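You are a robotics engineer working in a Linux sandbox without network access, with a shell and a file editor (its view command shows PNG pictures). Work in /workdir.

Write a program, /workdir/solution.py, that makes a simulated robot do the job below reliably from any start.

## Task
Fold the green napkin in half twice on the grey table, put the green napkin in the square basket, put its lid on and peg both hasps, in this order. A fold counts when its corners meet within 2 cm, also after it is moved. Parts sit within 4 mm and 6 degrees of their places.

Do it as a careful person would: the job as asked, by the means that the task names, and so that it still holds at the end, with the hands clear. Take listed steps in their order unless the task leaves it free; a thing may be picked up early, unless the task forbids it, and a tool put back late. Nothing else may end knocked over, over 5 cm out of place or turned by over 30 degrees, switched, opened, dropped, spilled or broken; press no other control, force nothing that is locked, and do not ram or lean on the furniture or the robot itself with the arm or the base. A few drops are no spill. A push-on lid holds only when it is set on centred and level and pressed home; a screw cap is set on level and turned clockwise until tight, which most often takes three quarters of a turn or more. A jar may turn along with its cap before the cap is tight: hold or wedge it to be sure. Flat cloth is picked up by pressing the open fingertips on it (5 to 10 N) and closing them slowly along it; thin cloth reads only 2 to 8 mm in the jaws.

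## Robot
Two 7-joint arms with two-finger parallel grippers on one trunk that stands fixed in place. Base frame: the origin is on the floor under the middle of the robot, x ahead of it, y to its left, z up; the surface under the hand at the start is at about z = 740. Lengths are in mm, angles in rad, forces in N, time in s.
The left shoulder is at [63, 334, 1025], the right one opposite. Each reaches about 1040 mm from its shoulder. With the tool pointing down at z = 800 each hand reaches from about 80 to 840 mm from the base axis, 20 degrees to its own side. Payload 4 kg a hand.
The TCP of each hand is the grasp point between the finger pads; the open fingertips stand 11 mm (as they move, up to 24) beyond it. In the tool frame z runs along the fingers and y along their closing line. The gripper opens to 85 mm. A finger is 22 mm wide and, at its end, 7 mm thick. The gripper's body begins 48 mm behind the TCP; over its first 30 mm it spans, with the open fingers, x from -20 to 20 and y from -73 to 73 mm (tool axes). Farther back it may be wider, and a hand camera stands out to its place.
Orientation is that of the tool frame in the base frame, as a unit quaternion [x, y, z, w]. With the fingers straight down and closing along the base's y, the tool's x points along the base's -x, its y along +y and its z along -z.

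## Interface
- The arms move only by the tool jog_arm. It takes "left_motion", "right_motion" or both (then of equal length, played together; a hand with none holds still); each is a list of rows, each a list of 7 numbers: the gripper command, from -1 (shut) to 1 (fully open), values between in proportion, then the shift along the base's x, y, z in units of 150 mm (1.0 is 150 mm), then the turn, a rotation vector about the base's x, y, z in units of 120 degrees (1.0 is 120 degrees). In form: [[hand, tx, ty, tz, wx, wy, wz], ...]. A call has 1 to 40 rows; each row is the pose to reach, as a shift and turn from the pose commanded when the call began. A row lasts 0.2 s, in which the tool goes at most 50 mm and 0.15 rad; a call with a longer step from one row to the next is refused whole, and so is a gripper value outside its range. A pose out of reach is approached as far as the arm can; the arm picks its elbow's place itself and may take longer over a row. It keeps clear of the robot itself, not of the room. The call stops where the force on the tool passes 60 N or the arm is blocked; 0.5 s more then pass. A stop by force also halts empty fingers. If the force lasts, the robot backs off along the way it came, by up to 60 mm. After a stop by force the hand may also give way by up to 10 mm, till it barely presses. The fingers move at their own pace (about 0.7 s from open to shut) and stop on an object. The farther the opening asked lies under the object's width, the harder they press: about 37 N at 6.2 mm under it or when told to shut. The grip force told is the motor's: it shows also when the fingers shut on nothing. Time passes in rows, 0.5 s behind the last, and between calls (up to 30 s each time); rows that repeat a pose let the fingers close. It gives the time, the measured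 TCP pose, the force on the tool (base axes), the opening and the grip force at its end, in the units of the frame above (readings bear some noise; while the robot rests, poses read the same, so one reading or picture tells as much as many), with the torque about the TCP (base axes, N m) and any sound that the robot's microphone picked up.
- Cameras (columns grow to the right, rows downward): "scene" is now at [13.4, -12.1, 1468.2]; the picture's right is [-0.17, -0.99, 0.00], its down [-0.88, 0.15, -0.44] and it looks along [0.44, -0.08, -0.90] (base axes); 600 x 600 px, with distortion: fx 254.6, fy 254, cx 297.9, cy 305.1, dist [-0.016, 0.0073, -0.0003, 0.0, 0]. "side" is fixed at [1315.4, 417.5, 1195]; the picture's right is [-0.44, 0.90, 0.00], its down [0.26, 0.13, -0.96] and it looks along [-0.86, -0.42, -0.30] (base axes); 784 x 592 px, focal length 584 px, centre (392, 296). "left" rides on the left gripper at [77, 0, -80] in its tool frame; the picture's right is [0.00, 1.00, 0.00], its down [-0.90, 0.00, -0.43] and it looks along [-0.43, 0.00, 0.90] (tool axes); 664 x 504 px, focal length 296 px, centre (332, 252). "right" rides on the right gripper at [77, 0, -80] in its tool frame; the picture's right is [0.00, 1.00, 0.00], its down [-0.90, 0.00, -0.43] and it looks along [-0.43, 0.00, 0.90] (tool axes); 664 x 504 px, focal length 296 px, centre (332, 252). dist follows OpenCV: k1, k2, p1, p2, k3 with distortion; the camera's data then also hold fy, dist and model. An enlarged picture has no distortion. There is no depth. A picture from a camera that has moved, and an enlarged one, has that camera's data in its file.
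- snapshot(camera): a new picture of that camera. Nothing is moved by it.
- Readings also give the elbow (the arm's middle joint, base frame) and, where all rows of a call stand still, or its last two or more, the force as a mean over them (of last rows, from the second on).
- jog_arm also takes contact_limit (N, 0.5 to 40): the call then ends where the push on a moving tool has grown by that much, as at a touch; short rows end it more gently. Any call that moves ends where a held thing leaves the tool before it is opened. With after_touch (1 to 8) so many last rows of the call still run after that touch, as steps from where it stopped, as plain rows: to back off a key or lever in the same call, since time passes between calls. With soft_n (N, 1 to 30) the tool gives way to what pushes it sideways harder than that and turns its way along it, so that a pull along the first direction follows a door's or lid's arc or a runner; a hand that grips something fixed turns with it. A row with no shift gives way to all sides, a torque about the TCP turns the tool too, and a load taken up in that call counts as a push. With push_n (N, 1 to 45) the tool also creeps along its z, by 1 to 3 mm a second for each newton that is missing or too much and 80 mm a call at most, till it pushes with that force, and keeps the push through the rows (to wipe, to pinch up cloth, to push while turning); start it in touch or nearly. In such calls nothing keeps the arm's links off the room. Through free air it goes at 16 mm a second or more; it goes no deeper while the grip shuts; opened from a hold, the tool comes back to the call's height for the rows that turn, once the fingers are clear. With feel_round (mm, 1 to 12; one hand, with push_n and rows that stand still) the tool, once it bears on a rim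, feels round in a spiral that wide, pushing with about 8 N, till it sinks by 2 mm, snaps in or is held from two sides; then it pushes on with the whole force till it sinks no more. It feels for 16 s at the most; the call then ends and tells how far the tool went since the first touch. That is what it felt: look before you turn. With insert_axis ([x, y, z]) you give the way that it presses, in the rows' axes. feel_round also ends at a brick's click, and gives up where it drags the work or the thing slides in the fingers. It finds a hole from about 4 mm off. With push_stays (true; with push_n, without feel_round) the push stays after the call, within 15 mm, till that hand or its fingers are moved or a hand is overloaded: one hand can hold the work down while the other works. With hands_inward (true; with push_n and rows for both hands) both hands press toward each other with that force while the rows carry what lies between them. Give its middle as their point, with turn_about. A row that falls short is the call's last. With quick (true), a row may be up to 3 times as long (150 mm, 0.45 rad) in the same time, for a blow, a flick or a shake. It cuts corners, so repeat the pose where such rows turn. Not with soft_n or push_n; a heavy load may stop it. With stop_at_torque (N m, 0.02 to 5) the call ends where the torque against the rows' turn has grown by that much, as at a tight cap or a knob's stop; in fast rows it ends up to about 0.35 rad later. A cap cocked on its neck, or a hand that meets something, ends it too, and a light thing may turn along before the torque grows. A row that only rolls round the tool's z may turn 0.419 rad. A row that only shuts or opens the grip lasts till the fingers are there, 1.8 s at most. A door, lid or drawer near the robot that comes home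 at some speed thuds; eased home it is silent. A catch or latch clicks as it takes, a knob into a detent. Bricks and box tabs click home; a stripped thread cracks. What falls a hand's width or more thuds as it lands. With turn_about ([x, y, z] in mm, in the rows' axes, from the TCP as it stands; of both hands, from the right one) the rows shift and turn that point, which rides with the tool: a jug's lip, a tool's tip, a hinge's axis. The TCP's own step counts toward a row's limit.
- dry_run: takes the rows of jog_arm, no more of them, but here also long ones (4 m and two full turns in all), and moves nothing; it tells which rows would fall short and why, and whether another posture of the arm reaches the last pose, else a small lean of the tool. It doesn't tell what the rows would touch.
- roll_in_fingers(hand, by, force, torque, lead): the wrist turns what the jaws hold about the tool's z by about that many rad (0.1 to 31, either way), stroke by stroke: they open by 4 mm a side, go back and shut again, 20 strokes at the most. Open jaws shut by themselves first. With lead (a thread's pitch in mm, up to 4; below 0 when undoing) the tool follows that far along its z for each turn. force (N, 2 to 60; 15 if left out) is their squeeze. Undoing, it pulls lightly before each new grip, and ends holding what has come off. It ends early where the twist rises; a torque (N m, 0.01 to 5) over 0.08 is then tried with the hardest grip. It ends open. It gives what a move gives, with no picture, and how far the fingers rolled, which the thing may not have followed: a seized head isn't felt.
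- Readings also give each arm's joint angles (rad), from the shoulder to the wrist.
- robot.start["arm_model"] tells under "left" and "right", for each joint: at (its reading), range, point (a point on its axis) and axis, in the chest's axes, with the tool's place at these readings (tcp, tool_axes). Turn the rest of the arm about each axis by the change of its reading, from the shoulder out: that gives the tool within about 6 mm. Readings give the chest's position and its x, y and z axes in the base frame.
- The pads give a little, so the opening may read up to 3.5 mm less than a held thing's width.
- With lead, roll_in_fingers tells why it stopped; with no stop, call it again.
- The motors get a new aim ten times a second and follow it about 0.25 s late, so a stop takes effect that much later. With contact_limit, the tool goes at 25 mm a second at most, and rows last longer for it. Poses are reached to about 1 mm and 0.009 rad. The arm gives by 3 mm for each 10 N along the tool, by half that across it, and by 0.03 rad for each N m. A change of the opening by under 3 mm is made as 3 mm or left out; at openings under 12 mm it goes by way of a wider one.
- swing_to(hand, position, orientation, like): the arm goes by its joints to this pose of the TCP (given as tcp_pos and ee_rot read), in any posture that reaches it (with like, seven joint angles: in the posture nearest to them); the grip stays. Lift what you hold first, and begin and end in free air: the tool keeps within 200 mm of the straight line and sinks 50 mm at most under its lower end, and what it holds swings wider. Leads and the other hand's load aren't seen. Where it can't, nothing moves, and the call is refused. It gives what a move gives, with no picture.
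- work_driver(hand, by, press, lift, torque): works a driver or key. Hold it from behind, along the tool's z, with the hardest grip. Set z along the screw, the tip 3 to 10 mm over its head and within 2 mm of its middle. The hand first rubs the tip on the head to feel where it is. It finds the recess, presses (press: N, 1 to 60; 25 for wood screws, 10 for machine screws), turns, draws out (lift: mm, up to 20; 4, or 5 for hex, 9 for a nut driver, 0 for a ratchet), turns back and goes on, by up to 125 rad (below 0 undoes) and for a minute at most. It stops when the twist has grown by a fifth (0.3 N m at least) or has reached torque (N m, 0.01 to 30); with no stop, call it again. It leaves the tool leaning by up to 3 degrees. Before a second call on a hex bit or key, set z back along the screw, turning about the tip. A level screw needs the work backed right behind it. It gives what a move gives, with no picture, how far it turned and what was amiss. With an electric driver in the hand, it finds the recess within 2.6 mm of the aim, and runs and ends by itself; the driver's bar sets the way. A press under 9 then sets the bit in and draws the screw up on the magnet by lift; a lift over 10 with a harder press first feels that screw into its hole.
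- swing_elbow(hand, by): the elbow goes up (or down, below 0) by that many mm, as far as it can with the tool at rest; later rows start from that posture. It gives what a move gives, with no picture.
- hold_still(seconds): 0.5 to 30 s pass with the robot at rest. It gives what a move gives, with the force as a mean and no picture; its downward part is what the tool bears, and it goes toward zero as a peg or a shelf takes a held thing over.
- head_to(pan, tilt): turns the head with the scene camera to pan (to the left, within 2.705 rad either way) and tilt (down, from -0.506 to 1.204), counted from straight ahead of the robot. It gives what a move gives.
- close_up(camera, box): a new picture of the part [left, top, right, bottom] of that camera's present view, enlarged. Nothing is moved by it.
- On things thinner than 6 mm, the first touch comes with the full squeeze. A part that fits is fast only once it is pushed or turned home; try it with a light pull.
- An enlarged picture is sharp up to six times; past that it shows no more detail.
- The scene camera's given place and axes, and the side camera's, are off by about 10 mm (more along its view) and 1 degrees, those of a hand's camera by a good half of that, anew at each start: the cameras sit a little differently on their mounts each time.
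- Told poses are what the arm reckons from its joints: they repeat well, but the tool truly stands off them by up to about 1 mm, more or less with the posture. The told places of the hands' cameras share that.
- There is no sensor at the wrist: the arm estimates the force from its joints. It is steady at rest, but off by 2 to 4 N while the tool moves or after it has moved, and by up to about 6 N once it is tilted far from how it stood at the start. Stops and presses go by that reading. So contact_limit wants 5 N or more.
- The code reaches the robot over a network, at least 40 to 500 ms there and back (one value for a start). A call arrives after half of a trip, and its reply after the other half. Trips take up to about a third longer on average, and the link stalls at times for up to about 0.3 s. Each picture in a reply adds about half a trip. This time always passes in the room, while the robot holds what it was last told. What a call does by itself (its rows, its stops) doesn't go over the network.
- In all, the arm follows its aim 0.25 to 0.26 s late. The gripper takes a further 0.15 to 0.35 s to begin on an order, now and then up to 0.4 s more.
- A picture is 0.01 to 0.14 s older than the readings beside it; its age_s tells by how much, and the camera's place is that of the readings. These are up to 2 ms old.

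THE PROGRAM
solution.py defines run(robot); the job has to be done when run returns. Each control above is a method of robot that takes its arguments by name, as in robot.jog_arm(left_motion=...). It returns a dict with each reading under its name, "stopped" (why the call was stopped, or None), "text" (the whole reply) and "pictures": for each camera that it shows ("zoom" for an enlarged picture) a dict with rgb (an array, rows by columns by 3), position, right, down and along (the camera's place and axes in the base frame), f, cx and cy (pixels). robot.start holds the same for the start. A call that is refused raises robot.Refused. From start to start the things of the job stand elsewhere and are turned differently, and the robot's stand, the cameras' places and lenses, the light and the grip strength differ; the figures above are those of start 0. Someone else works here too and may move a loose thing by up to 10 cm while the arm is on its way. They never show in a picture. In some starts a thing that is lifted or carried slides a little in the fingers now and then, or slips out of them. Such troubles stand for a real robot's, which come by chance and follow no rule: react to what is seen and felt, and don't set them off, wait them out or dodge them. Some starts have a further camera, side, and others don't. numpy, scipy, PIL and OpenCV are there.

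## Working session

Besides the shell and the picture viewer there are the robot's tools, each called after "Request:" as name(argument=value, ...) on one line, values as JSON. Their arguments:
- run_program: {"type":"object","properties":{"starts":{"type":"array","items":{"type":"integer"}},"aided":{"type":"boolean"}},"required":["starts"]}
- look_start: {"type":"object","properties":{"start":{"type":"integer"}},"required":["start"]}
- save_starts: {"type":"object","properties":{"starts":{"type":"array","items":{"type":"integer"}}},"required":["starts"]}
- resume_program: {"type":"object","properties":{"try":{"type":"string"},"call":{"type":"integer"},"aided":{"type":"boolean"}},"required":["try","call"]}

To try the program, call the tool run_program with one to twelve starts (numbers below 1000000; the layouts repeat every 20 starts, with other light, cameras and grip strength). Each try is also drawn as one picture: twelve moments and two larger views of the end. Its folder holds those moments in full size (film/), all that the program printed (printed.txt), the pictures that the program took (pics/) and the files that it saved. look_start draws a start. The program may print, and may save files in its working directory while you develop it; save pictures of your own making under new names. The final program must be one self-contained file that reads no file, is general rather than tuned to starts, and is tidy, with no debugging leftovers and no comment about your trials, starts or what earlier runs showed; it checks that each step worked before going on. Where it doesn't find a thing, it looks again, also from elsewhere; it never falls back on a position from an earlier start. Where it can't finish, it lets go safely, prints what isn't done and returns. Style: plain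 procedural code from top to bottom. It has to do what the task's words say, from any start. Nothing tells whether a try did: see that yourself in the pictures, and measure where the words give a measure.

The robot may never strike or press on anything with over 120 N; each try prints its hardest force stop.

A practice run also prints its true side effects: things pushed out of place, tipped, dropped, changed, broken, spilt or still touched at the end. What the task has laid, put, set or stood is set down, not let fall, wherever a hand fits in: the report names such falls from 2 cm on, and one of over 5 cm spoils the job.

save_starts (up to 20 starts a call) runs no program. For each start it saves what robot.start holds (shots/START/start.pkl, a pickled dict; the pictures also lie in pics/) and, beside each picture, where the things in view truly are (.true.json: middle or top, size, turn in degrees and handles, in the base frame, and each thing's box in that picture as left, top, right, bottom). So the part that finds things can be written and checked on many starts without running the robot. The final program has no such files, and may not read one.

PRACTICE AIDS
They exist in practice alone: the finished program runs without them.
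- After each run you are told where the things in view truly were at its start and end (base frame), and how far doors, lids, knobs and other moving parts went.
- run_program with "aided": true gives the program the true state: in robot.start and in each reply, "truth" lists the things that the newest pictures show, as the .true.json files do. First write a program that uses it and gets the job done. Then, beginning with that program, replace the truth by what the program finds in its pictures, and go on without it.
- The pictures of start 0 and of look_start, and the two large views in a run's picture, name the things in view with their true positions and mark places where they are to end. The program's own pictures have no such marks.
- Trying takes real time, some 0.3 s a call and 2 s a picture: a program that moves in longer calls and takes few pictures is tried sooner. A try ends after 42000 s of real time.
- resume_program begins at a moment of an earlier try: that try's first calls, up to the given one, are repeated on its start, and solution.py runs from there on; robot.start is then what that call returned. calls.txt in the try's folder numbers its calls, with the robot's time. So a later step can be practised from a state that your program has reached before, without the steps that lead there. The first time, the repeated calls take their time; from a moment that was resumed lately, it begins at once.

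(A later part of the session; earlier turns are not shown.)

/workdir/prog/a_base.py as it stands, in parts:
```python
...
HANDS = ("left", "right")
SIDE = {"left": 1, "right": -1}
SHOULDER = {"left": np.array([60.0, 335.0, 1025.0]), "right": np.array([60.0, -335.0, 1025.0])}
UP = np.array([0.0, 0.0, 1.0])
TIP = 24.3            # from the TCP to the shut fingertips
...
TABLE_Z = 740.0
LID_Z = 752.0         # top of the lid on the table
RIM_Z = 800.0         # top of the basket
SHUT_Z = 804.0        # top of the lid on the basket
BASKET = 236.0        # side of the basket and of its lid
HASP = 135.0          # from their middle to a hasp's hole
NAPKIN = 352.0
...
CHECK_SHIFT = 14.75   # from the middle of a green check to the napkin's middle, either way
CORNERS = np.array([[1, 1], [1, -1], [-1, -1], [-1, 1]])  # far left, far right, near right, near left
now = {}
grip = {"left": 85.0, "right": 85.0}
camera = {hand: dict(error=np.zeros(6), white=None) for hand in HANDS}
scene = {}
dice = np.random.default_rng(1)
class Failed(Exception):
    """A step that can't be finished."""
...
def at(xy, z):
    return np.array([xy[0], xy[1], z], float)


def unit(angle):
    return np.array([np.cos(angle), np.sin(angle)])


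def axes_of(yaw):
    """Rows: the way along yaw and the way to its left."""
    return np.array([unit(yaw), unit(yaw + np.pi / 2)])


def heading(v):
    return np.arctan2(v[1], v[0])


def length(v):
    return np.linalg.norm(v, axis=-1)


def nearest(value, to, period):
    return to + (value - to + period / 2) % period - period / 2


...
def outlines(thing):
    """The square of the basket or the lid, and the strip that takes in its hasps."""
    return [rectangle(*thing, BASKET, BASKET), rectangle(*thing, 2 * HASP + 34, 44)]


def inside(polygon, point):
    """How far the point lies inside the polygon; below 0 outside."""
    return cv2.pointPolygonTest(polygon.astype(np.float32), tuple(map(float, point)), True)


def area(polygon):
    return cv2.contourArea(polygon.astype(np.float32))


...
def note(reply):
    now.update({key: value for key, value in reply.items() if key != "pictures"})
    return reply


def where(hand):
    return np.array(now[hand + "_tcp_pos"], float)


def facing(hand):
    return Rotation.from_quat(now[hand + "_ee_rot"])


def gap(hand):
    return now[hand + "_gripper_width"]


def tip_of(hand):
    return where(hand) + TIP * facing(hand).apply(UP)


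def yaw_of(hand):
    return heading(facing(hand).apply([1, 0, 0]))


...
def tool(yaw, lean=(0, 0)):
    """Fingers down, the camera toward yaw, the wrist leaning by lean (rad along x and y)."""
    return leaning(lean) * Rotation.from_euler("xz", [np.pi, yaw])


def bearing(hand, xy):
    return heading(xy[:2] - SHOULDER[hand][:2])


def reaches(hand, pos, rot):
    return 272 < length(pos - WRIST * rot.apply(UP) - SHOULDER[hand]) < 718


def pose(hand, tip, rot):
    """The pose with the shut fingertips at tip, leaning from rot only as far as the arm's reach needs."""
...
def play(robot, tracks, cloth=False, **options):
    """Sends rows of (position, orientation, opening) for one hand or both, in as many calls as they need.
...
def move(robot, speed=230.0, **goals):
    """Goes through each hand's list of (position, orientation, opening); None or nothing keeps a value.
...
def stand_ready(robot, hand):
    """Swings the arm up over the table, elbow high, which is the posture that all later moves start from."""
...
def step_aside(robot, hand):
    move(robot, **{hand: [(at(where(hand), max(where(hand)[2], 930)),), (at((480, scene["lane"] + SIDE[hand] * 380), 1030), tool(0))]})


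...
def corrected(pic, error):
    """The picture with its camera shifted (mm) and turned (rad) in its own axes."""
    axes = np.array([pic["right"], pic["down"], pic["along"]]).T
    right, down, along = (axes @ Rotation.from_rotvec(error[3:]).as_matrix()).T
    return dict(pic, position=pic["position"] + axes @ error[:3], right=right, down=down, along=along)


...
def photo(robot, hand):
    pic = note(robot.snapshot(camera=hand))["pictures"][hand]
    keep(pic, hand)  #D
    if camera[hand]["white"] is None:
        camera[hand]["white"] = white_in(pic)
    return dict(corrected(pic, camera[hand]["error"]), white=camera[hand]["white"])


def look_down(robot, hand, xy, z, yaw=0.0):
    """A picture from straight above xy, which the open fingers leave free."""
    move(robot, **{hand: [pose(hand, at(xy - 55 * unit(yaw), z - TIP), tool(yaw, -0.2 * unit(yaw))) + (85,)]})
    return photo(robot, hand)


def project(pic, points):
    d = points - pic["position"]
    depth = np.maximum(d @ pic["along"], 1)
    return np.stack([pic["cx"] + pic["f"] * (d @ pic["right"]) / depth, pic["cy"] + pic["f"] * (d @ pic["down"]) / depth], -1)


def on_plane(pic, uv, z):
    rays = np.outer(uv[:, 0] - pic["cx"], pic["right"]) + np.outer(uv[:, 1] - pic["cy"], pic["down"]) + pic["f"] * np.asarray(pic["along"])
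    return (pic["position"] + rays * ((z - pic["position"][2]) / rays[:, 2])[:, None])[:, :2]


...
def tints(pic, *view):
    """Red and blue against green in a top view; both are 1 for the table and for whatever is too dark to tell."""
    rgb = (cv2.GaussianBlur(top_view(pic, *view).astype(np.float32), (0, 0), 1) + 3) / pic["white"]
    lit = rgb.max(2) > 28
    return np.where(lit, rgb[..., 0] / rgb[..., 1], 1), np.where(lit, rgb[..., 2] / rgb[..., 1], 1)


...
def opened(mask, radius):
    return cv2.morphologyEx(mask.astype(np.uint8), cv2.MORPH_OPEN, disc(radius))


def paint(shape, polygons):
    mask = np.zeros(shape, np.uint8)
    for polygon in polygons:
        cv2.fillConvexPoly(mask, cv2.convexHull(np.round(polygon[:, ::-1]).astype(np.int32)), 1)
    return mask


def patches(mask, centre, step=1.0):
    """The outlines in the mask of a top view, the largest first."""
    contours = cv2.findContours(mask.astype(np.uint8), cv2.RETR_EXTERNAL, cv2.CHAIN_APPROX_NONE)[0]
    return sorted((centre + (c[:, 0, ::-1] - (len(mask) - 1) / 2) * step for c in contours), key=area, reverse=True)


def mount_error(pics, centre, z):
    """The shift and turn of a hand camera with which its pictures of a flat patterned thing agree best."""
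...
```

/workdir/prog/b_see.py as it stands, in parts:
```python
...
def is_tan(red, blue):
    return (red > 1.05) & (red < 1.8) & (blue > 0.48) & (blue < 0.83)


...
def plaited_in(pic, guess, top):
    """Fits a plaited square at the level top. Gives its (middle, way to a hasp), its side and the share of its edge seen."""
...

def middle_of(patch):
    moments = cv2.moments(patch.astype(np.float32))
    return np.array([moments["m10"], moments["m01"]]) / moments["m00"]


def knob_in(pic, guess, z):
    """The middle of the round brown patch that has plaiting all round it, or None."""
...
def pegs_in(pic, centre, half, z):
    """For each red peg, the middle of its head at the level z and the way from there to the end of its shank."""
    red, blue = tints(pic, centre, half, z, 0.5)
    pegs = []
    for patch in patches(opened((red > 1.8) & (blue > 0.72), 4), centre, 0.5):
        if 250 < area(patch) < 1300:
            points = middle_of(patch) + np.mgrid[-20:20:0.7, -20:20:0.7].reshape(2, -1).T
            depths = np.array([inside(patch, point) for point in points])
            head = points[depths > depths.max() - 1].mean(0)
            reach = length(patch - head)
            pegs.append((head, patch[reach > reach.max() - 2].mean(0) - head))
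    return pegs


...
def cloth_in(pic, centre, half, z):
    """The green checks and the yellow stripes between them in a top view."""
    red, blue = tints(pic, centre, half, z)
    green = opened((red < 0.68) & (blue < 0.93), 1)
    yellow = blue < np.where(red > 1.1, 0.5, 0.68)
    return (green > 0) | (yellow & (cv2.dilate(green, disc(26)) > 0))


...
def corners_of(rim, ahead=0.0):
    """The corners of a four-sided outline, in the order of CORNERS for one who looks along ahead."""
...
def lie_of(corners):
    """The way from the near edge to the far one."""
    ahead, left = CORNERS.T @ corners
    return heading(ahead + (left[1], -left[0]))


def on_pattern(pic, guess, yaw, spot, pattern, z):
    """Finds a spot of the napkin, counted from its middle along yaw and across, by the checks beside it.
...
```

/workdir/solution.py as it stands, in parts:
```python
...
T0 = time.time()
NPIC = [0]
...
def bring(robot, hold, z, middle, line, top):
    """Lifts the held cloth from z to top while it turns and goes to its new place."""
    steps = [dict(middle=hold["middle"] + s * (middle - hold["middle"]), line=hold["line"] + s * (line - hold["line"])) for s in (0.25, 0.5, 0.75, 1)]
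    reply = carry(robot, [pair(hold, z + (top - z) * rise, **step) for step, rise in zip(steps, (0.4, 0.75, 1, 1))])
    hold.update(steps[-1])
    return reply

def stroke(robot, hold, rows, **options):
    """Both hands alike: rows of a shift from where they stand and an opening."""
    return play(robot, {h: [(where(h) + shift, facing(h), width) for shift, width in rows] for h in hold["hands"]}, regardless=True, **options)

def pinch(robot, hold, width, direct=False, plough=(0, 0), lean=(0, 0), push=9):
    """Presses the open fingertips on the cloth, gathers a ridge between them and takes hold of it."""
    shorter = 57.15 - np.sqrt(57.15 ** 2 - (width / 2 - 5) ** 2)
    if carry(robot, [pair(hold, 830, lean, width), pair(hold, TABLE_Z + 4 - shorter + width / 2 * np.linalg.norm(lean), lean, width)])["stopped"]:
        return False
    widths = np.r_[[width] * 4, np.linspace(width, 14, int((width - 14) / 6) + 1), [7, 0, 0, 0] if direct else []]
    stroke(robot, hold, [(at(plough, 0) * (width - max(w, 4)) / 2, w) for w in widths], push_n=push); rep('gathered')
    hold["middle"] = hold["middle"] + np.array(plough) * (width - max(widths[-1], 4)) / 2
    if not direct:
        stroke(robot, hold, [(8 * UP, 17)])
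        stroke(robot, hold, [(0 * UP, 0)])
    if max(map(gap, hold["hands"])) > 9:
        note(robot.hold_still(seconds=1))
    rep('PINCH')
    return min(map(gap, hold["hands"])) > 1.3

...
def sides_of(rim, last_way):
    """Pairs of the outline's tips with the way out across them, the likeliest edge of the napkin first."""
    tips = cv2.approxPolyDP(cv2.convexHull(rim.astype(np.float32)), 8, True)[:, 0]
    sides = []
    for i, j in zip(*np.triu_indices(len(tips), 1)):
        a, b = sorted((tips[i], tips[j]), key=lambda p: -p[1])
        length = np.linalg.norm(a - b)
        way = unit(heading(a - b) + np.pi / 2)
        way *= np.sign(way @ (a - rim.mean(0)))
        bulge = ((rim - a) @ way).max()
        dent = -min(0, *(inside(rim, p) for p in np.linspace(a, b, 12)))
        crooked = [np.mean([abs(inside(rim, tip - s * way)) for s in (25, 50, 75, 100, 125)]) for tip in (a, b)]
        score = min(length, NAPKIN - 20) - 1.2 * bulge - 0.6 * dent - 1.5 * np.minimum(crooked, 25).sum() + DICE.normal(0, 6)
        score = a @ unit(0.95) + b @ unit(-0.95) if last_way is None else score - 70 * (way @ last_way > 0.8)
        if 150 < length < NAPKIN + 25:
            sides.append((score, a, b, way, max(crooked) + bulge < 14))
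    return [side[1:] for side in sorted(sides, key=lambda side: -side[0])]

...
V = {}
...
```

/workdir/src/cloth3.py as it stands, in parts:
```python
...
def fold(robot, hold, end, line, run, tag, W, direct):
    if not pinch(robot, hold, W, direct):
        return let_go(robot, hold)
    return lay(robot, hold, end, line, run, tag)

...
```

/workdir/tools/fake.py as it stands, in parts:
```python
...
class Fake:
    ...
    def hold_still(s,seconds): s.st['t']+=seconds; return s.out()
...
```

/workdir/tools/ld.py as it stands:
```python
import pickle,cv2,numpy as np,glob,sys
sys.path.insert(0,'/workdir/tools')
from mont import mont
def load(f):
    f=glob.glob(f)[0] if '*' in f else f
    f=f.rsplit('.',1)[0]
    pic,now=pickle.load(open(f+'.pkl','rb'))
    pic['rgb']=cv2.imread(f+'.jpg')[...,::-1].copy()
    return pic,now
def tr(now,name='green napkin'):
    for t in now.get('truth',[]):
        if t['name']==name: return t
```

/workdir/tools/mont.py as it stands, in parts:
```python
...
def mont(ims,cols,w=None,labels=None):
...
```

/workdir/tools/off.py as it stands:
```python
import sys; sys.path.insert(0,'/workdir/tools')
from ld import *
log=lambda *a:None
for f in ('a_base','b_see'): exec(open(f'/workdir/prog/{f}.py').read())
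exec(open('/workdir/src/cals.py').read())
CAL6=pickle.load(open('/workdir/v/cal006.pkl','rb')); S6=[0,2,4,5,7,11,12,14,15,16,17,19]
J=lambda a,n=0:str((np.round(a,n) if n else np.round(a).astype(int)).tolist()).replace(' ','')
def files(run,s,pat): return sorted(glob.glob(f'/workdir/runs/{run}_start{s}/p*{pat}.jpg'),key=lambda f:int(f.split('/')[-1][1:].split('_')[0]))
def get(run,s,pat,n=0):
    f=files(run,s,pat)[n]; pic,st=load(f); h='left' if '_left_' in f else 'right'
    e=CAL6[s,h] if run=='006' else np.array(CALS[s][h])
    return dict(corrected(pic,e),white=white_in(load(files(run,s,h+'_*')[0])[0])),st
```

View /workdir/v/a.jpg

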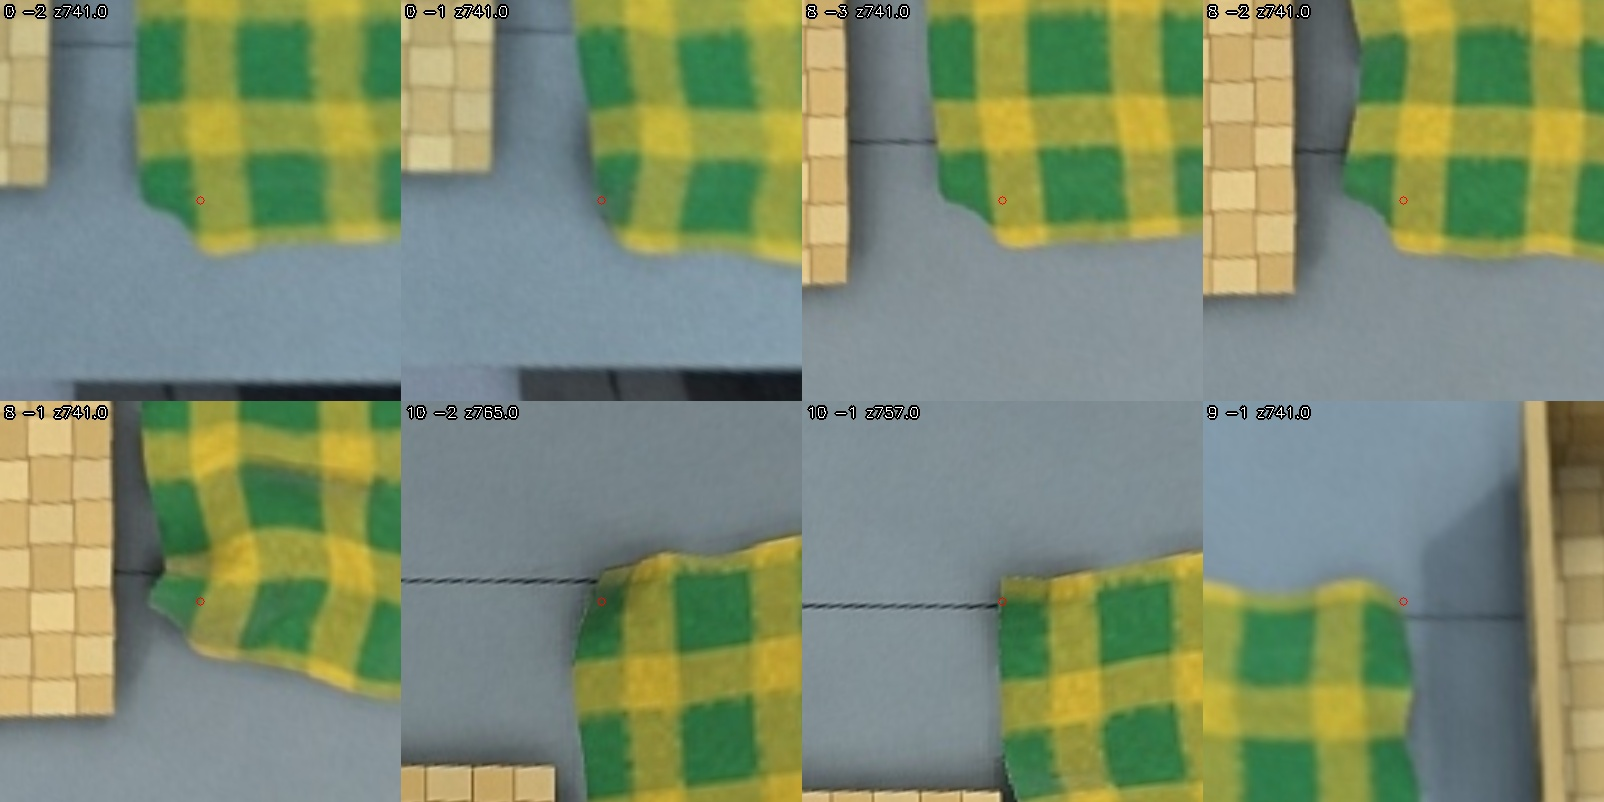

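```bash
cd /workdir; grep -l quick src/*.py; grep -n quick src/*.py | cut -c1-220; cat src/exp16.py | head -50; cat src/exp25.py | head -14; grep -l "exp24\|V\['path'\]" runs/04*/solution.py | while read f; do echo $f; tail -1 $f; grep '^##' $(dirname $f)/log.txt | tail -1; done
```

```text
def watch(robot, hand, xy, side):
    move(robot, **{hand: [(at(xy + P(-20, side * 360), 960), tool(0, (0, side * 0.55)), 85)]})
def run(robot):
    note(robot.start); V['k'] = layout_of(robot); v = STARTS.index(V['k'])
    V.update(way='AB'[v % 2], tilts=[(0.7, 0.35, 0.7), (0.35, 1.1, 0.5), (1.1, 0.7, 0.35)][v // 2 % 3], pinned=v >= 6, scoops=[(24, 0.35), (24, 0), (30, 0.5), (30, 0.25), (32, 0)])
    log('layout', V)
    c = to_flat(robot, 200, True)
    if c is None: return
    lane, things = V['lane'], V['things']
    if V['way'] == 'A':
        hold, end, line, way, mover, free = middle_hold(c, (19, 19)), P(480, lane), np.pi / 2, P(-1, 0), *HANDS[::1 if lane > 55 else -1]
    else:
        hold, end, line, way, mover, free = middle_hold(c, (19, 19), ['right']), P(max(V['near'] + 60, 370) + 160, min(lane + 100, 170)), 0, P(0, 1), 'left', 'right'
    if not pinch(robot, hold, 52): return
    lay(robot, hold, end, line, way, 260, 930, '1')
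    centre, out, radius = end + 15 * way, SIDE[mover] * unit(line), hold['span'] / 2
    angles = np.linspace(0, np.pi, 25)
    if V['pinned']:
        roll(robot, mover, centre, out, -way, radius, V['tilts'][0], angles[1:12]); see(robot, 'Rpin', mover)
    set_free(robot, [free])
    watch(robot, free, centre - 90 * way, SIDE[free])
    see(robot, 'FOLD1', free)
    for n, tilt in enumerate(V['tilts']):
        if n:
            roll(robot, mover, centre, out, -way, radius, 0.6, angles[::-1][1:]); see(robot, 'UNDO', free)
        roll(robot, mover, centre, out, -way, radius, tilt, angles[12 if V['pinned'] and n == 0 else 1:17]); see(robot, 'Rmid', free)
        roll(robot, mover, centre, out, -way, radius, tilt, angles[17:]); see(robot, 'ROLL%02d' % (tilt * 10), free); snap(robot, mover, tag='own')
    set_free(robot, [mover])
    move(robot, **{mover: [(at(where(mover), 950),)]})
    y = centre[1] + (-85 * SIDE[mover] if V['way'] == 'A' else -85)
    rim = survey(robot, y, things, 'fold2'); see(robot, 'FOLD2'); misfit(rim, NAPKIN / 2, NAPKIN / 2)
    for n in range(3):
        if now['t'] > 310 or area(rim) > 1.5 * 179 ** 2: return
        c = corners_of(rim)
        depth, lean = V['scoops'][(v // 2 + 2 * n) % 5]
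        a, b = (c[3], c[2]) if V['way'] == 'A' or n else (c[0], c[1])
        along = unit(heading(a - b)); inward = P(along[1], -along[0]) * (1 if V['way'] == 'A' or n else -1)
        hold = hold_between((a + b) / 2 + 64 * along, (a + b) / 2 - 64 * along)
        if not scoop(robot, hold, inward, depth, lean): return
        carry(robot, [pair(hold, 765, -0.3 * inward)])
        y = np.clip(0, lane - 65, lane + 65)
        lay(robot, hold, P(470, y), np.pi / 2, P(-1, 0), 260, 945, 'T%d_%02d' % (depth, lean * 100))
        set_free(robot, HANDS)
        rim = survey(robot, y, things, 'again'); see(robot, 'END'); misfit(rim, NAPKIN / 2, NAPKIN / 2)
STARTS = [0, 1, 3, 4, 6, 8, 9, 10, 12, 13, 16, 19]
def haul(robot, hold, basket, way, top, last):
    centre = basket[0]; yaw = nearest(basket[1], 0, np.pi / 2)
    start, first = hold["middle"], unit(hold["line"] - np.pi / 2)
    see(robot, 'Tshut')
    path = [(start, 765)] + [(centre + u * unit(yaw) + v * unit(yaw + np.pi / 2), z) for u, v, z in V['path']]
    tail, rows = start - 110 * first, []
    for middle, z in path:
        ahead = heading(middle - tail)
        tail = middle - 110 * unit(ahead)
        rows.append(pair(hold, z, middle=middle, line=ahead + np.pi / 2))
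    move(robot, left=[(at(centre + (0, 480), 980), tool(0, (0, 0.7)))])
    for a, b in zip([0] + V['stops'], V['stops']):
        carry(robot, rows[a:b], speed=V.get('speed', 130)); see(robot, 'Trim%d' % b, 'left')
def run(robot):
runs/040_start0/solution.py
TRIAL = dict(start=0, scoop=(45,0,0), top=0, way=0, last=0, stops=[8,9,10,11,12,14], path=((-40,340,770),(-55,290,770),(-50,240,775),(-45,180,815),(-45,130,830),(-42,80,835),(-30,30,835),(-5,-15,835),(30,-50,830),(70,-75,820),(20,-25,850),(50,-50,800),(64,-64,753)))
## Trim14 t=184 85.1/0 3.7/14 [[502, -275, 752], [497, -278, 748], [503, -260, 751], [509, -257, 750]] 781.0
runs/041_start0/solution.py
TRIAL = dict(start=0, scoop=(45,0,0), top=0, way=0, last=0, speed=245, stops=[11], path=((-40,340,770),(-55,290,770),(-50,242,775),(-48,200,800),(-45,155,815),(-43,107,815),(-35,63,797),(-20,20,780),(5,-20,768),(38,-52,758),(62,-64,753))[:10])
## Trim11 t=178 85.1/0 3.7/13 [[500, -226, 787], [490, -227, 780], [508, -226, 763], [523, -213, 764]] 810.0
runs/042_start0/solution.py
TRIAL = dict(start=0, share=0.5, scoop=(35,0,0), top=0, way=0, last=0, stops=[5,7,9,11], path=((-20,420,762),(-25,360,762),(-15,300,762),(-5,240,765),(0,190,795),(0,140,818),(0,85,820),(0,30,812),(0,-20,790),(0,-65,753)))
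## Trim11 t=183 85.1/0 2.3/16 [[456, -271, 750], [455, -274, 746], [471, -240, 754], [482, -234, 755]] 789.0
runs/043_start0/solution.py
TRIAL = dict(start=0, scoop=(45,0,0), top=0, way=0, last=0, speed=150, stops=[7,12], path=((-15,345,765),(20,320,765),(45,280,765),(45,235,775),(42,180,812),(40,130,820),(36,80,820),(28,30,812),(5,-15,798),(-30,-45,775),(-62,-62,753)))
## Trim12 t=181 85.1/0 2.8/36 [[577, -223, 752], [570, -215, 748], [588, -217, 749], [594, -217, 750]] 772.0
```

```bash
cd /workdir; grep -A3 "right_pegin" runs/006_start{0,2,4}/log.txt | grep "basket peg" | cut -c1-120; python - <<'E'
exec(open('/workdir/tools/off.py').read())
ims=[]
for s in (0,7,12):
    for pat in ('right_peg','right_heldpeg','right_pegin'):
        pic,st=get('006',s,pat); ims.append(cv2.resize(pic['rgb'][170:370,232:432,::-1],None,fx=2,fy=2,interpolation=cv2.INTER_CUBIC))
pic,st=get('006',0,'left_first'); ims.append(cv2.resize(pic['rgb'][295:345,614:664,::-1],None,fx=8,fy=8,interpolation=cv2.INTER_CUBIC))
cv2.imwrite('/workdir/v/a.jpg',mont(ims,5))
E
```

```text
runs/006_start0/log.txt-       basket peg [686.0, -312.0, 801.0] -121.0 0 [781.0, 821.0]
runs/006_start0/log.txt-       basket peg [328.0, -425.0, 760.0] -88.0 0 [740.0, 780.0]
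runs/006_start0/log.txt-       basket peg [685.0, -312.0, 801.0] -121.0 0 [781.0, 821.0]
runs/006_start0/log.txt-       basket peg [421.0, -368.0, 825.0] -78.0 0 [805.0, 845.0]
runs/006_start2/log.txt-       basket peg [476.0, -496.0, 816.0] -119.0 41 [790.0, 841.0]
runs/006_start2/log.txt-       basket peg [299.0, -487.0, 760.0] -54.0 0 [740.0, 780.0]
runs/006_start2/log.txt-       basket peg [478.0, -493.0, 816.0] -119.0 40 [790.0, 841.0]
runs/006_start2/log.txt-       basket peg [479.0, -224.0, 801.0] -6.0 0 [781.0, 821.0]
runs/006_start4/log.txt-       basket peg [586.0, -139.0, 801.0] -106.0 0 [781.0, 821.0]
runs/006_start4/log.txt-       basket peg [326.0, -348.0, 760.0] -72.0 0 [740.0, 780.0]
runs/006_start4/log.txt-       basket peg [587.0, -139.0, 801.0] -108.0 0 [781.0, 821.0]
runs/006_start4/log.txt-       basket peg [746.0, -431.0, 750.0] -94.0 79 [734.0, 767.0]
```

View /workdir/v/a.jpg

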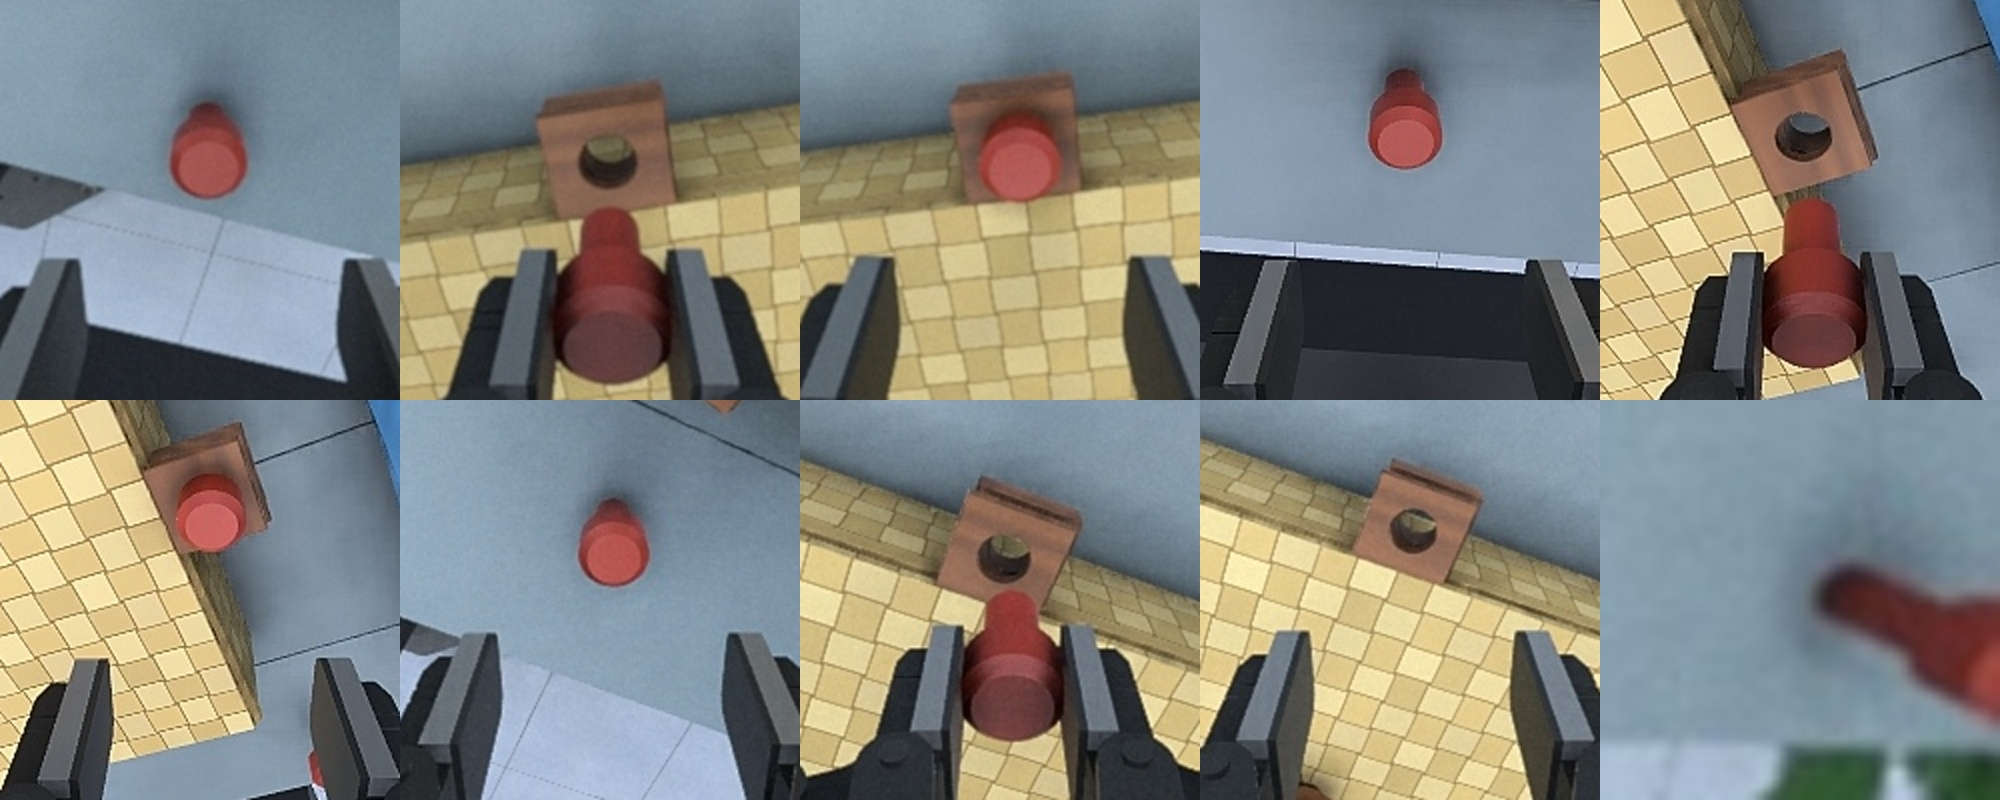

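```bash
cd /workdir/prog; python - <<'E'
s=open('b_see.py').read()
s=s.replace("return (red > 1.05) & (red < 1.8) & (blue > 0.48) & (blue < 0.83)","return (red > 0.98) & (red < 1.8) & (blue > 0.48) & (blue < 0.85) & (red - blue > 0.2)")
s=s.replace('''def middle_of(patch):''','''def is_red(red, blue):
    return (red > 1.8) & (blue > 0.72)


def middle_of(patch):''').replace("opened((red > 1.8) & (blue > 0.72), 4)","opened(is_red(red, blue), 4)")
open('b_see.py','w').write(s)
E
cat > c_things.py <<'E'


# ---------------------------------------------------------------- looking round, and making room

def find_plaited(robot, hand, top):
    """The middle of the outermost plaited thing on this hand's side of the table."""
    for x, y in ((540, 260), (440, 420), (660, 380), (560, 80)):
        centre = np.array([x, SIDE[hand] * y])
        tan = opened(is_tan(*tints(look_down(robot, hand, centre, 1090), centre, 420, top, 2)), 2)
        found = [middle_of(cv2.convexHull(patch.astype(np.float32))) for patch in patches(tan, centre, 2) if 0.4 < area(patch) / BASKET ** 2 < 2]
        if found:
            return max(found, key=lambda middle: SIDE[hand] * middle[1])
    raise Failed("the lid or the basket is not in sight")


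def calibrate(robot):
    """Finds the lid and the basket, and from several views of them how the hand cameras sit on their mounts."""
    for _ in range(3):
        scene.update(lid=(find_plaited(robot, "left", LID_Z), 0), basket=(find_plaited(robot, "right", RIM_Z), 0))
        targets = {"left": (scene["lid"][0], LID_Z), "right": (scene["basket"][0], TABLE_Z + 5)}
        pics = {hand: [] for hand in HANDS}
        for x, y, z, yaw in ((-70, 0, 1030, 0), (0, 70, 960, -1.2), (30, 0, 900, 0), (0, -70, 960, 1.3)):
            move(robot, **{h: [pose(h, at(targets[h][0] + (x, SIDE[h] * y), z), tool(SIDE[h] * yaw))] for h in HANDS})
            for hand in HANDS:
                pics[hand].append(corrected(photo(robot, hand), np.zeros(6)))
        errors = {hand: mount_error(pics[hand], *targets[hand]) for hand in HANDS}
        if all(error is not None for error in errors.values()):
            for hand in HANDS:
                camera[hand]["error"] = errors[hand]
            return
    raise Failed("the hand cameras' views do not agree")


def locate(robot, hand, name, top, looks=5):
    """Finds the basket or the lid anew from above. Gives the picture if it lies level with its top at that height."""
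    guess, yaw = scene[name]
    for look in range(looks):
        pic = look_down(robot, hand, guess, 1075, nearest(yaw, 0, np.pi / 2))
        thing, side, seen = plaited_in(pic, guess, top)
        log('LOCATE', name, top, J(thing[0], 1), '%.1f side %.1f seen %.2f' % (np.degrees(thing[1]), side, seen), truth(name))  #D
        if seen > 0.3:
            guess, yaw = scene[name] = thing
        else:
            guess = scene[name][0] + 130 * unit(2.1 * look)
        if seen > 0.75 and abs(side - BASKET - 2) < 5 and length(guess - pic["position"][:2]) < 50:
            return pic
    return None


def locate_basket(robot):
    pic = locate(robot, "right", "basket", RIM_Z)
    if pic is None:
        raise Failed("the basket is not in sight")
    return pic


def holes():
    centre, yaw = scene["lid"]
    return [centre + side * HASP * unit(yaw) for side in (-1, 1)]


def loose_pegs(robot, count):
    """Looks round the basket till it has seen so many pegs that are not in a hasp."""
    found = []
    for shift in ((-200, 0), (-200, 200), (-200, -180), (0, 250), (0, 0), (200, 100), (200, -150), (0, -250), (0, 500)):
        centre = scene["basket"][0] + shift
        for head, _ in pegs_in(look_down(robot, "right", centre, 1040), centre, 280, TABLE_Z + 34):
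            if all(length(head - other) > 32 for other in found + holes()):
                found.append(head)
        if len(found) >= count:
            log('PEGS', J(found), truth('peg'))  #D
            return found
    raise Failed("a peg is not in sight")


def carry_lid(robot, hand, xy, yaw, top):
    """Takes the lid by its knob and sets it down at xy and yaw with its top at that height. Tells if it came to rest there."""
    centre, turn = scene["lid"][0], nearest(yaw - scene["lid"][1], 0, np.pi)
    facing_first = (bearing(hand, centre) + bearing(hand, xy) - turn) / 2
    knob = knob_in(look_down(robot, hand, centre, 940, facing_first), centre, LID_Z + 22)
    log('KNOB', None if knob is None else J(knob - centre, 1))  #D
    if knob is None or length(knob - centre) > 25:
        scene["lid"] = (centre if knob is None else knob, scene["lid"][1])
        return False
    knob = centre if length(knob - centre) < 4 else knob
    move(robot, **{hand: [(at(knob, 870), tool(facing_first), 50)]})
    move(robot, contact_limit=6, **{hand: [(at(knob, LID_Z + 14),)]})
    move(robot, **{hand: [(where(hand) + 8 * UP,), (None, None, 0)]})
    taken = where(hand)[2]
    rep('knob', [hand])  #D
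    down = False
    if 20 < gap(hand) < 30:
        level = TIP + 5 + top
        high = max(taken, level) + 25
        move(robot, **{hand: [(at(knob, high),), (at(xy, high), tool(facing_first + turn))]})
        down = gap(hand) > 20 and set_down(robot, hand, xy, level)
        if top > LID_Z and gap(hand) > 20 and not down:
            move(robot, **{hand: [(at(where(hand), high),), (at(knob, high), tool(facing_first)), (at(knob, taken + 12),)]})
            set_down(robot, hand, knob, taken)
        scene["lid"] = (where(hand)[:2], scene["lid"][1] + yaw_of(hand) - facing_first)
    move(robot, **{hand: [(None, None, 55), (at(where(hand), 900),)]})
    return down


def set_down(robot, hand, xy, level):
    """Lowers what the hand holds till it bears, and feels it home if that is above the level. Tells if it got there."""
    move(robot, contact_limit=6, **{hand: [(at(xy, level - 8),)]})
    rep('touch %.1f' % (where(hand)[2] - level), [hand])  #D
    for _ in range(2):
        if where(hand)[2] < level + 2.2 or where(hand)[2] > level + 28 or level < RIM_Z:
            break
        play(robot, {hand: [(where(hand), facing(hand), 0)] * 3}, push_n=9, feel_round=4, insert_axis=[0, 0, -1])
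        play(robot, {hand: [(where(hand) + 3 * UP, facing(hand), 0)]})
        move(robot, contact_limit=6, **{hand: [(at(where(hand), level - 8),)]})
        rep('felt %.1f' % (where(hand)[2] - level), [hand])  #D
    return where(hand)[2] < level + 2.2


def shift_lid(robot, hand, xy, yaw, will_do):
    """Moves the lid on the table toward xy and yaw, till its place will do."""
    for _ in range(5):
        if locate(robot, hand, "lid", LID_Z, 3) and will_do(scene["lid"]):
            return
        carry_lid(robot, hand, xy, yaw, LID_Z)
    raise Failed("the lid could not be moved")


def clear_lane(robot):
    """Sets a lane for the napkin beside the basket and the pegs, and moves the lid out of it."""
    locate_basket(robot)
    pegs = np.array(loose_pegs(robot, 2))
    scene["near"] = min(scene.get("near", np.inf), pegs[:, 0].min() - 25)
    scene["lane"] = lane = max(np.vstack(outlines(scene["basket"]))[:, 1].max(), pegs[:, 1].max() + 30) + 215
    shift_lid(robot, "left", np.array([max(scene["lid"][0][0], 420), lane + 215 + BASKET / 2]), 0,
              lambda lid: np.vstack(outlines(lid))[:, 1].min() > lane + 205)
E
cat > d_cloth.py <<'E'


# ---------------------------------------------------------------- handling cloth

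def two_hands(left, right):
    """A hold: the middle of two fingertip places, their span and their line from right to left. The cameras face outward."""
    return dict(hands=HANDS, middle=(left + right) / 2, span=length(left - right), line=nearest(heading(left - right), np.pi / 2, 2 * np.pi), turned=["right"])


def one_hand(hand, spot, yaw):
    return dict(hands=(hand,), middle=spot, span=0, line=yaw, turned=[])


def poses_of(hold, z, lean=(0, 0), width=None, **changes):
    """Each hand's pose in a hold, with its fingertips at the height z."""
    hold = {**hold, **changes}
    poses = {}
    for hand in hold["hands"]:
        out = SIDE[hand] * unit(hold["line"]) * (hold["span"] > 0)
        rot = tool(hold["line"] + np.pi * (hand in hold["turned"]), lean + 0.03 * out)
        poses[hand] = pose(hand, at(hold["middle"] + hold["span"] / 2 * out, z), rot) + (width,)
    return poses


def carry(robot, steps, **options):
    return move(robot, cloth=True, **{hand: [poses[hand] for poses in steps] for hand in steps[0]}, **options)


def bring(robot, hold, z, middle, line, top, lean=(0, 0)):
    """Lifts the held cloth from z to top while it turns and goes to its new place."""
    carry(robot, [poses_of(hold, z + (top - z) * rise, s * np.array(lean), middle=hold["middle"] + s * (middle - hold["middle"]),
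                           line=hold["line"] + s * (line - hold["line"])) for s, rise in ((0.25, 0.4), (0.5, 0.75), (0.75, 1), (1, 1))])
    hold.update(middle=middle, line=line)


def stroke(robot, hold, rows, **options):
    """Both hands alike: rows of a shift from where they stand and an opening."""
    return play(robot, {h: [(where(h) + shift, facing(h), width) for shift, width in rows] for h in hold["hands"]}, cloth=True, **options)


def shortening(width):
    """How much the fingertips draw back at this opening."""
    return 57.15 - np.sqrt(57.15 ** 2 - (width / 2 - 5) ** 2)


def holds_cloth(hold):
    return min(map(gap, hold["hands"])) > 1.3


def let_go(robot, hold):
    """Lowers whatever is held to the table, opens and rises."""
    move(robot, cloth=True, **{h: [pose(h, at(tip_of(h), TABLE_Z + 22), tool(yaw_of(h))), (None, None, 50), (None,), pose(h, at(tip_of(h), 860), tool(yaw_of(h)))]
                               for h in hold["hands"]})


def pinch(robot, hold, width, level=TABLE_Z):
    """Presses the open fingertips on the cloth, gathers a ridge between them and takes hold of it."""
    if carry(robot, [poses_of(hold, z, width=width) for z in (level + 90, level + 4 - shortening(width))]):
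        stroke(robot, hold, [(40 * UP, width), (80 * UP, width)])
        return False
    stroke(robot, hold, [(0 * UP, w) for w in np.r_[[width] * 4, np.linspace(width, 14, int((width - 14) / 6) + 1)]], push_n=9)
    stroke(robot, hold, [(8 * UP, 17)])
    stroke(robot, hold, [(0 * UP, 0)])
    if max(map(gap, hold["hands"])) > 9:
        note(robot.hold_still(seconds=1))
    rep('PINCH')  #D
    if not holds_cloth(hold):
        let_go(robot, hold)
        return False
    return True


def set_free(robot, hand):
    """Opens a little and draws the fingers back along themselves, so that the cloth stays as it lies."""
    back = -45 * facing(hand).apply(UP)
    move(robot, speed=120, **{hand: [(None, None, 22), (None,), (where(hand) + back,), pose(hand, tip_of(hand) + back + 50 * UP, tool(yaw_of(hand)))]})


# ---------------------------------------------------------------- spreading the napkin

def survey(robot, aside=0.0):
    """The napkin's outline as both hands see it from above the lane, and their pictures."""
    for shift in ((0, aside), (0, aside), (150, 0), (0, -200), (0, 200), (-120, 0)):
        centre = np.array([480, scene["lane"]]) + shift
        move(robot, **{h: [pose(h, at(centre + (0, SIDE[h] * 130), 1026), tool(SIDE[h] * np.pi / 2)) + (50,)] for h in HANDS})
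        views = {hand: photo(robot, hand) for hand in HANDS}
        cloth, other = np.zeros((2, 661, 661), bool)
        for hand, half in (("left", np.s_[:, 330:]), ("right", np.s_[:, :330])):
            red, blue = tints(views[hand], centre, 330, LID_Z)
            other[half] = (is_tan(red, blue) | is_red(red, blue))[half]
            cloth[half] = cloth_in(views[hand], centre, 330, TABLE_Z + 1)[half]
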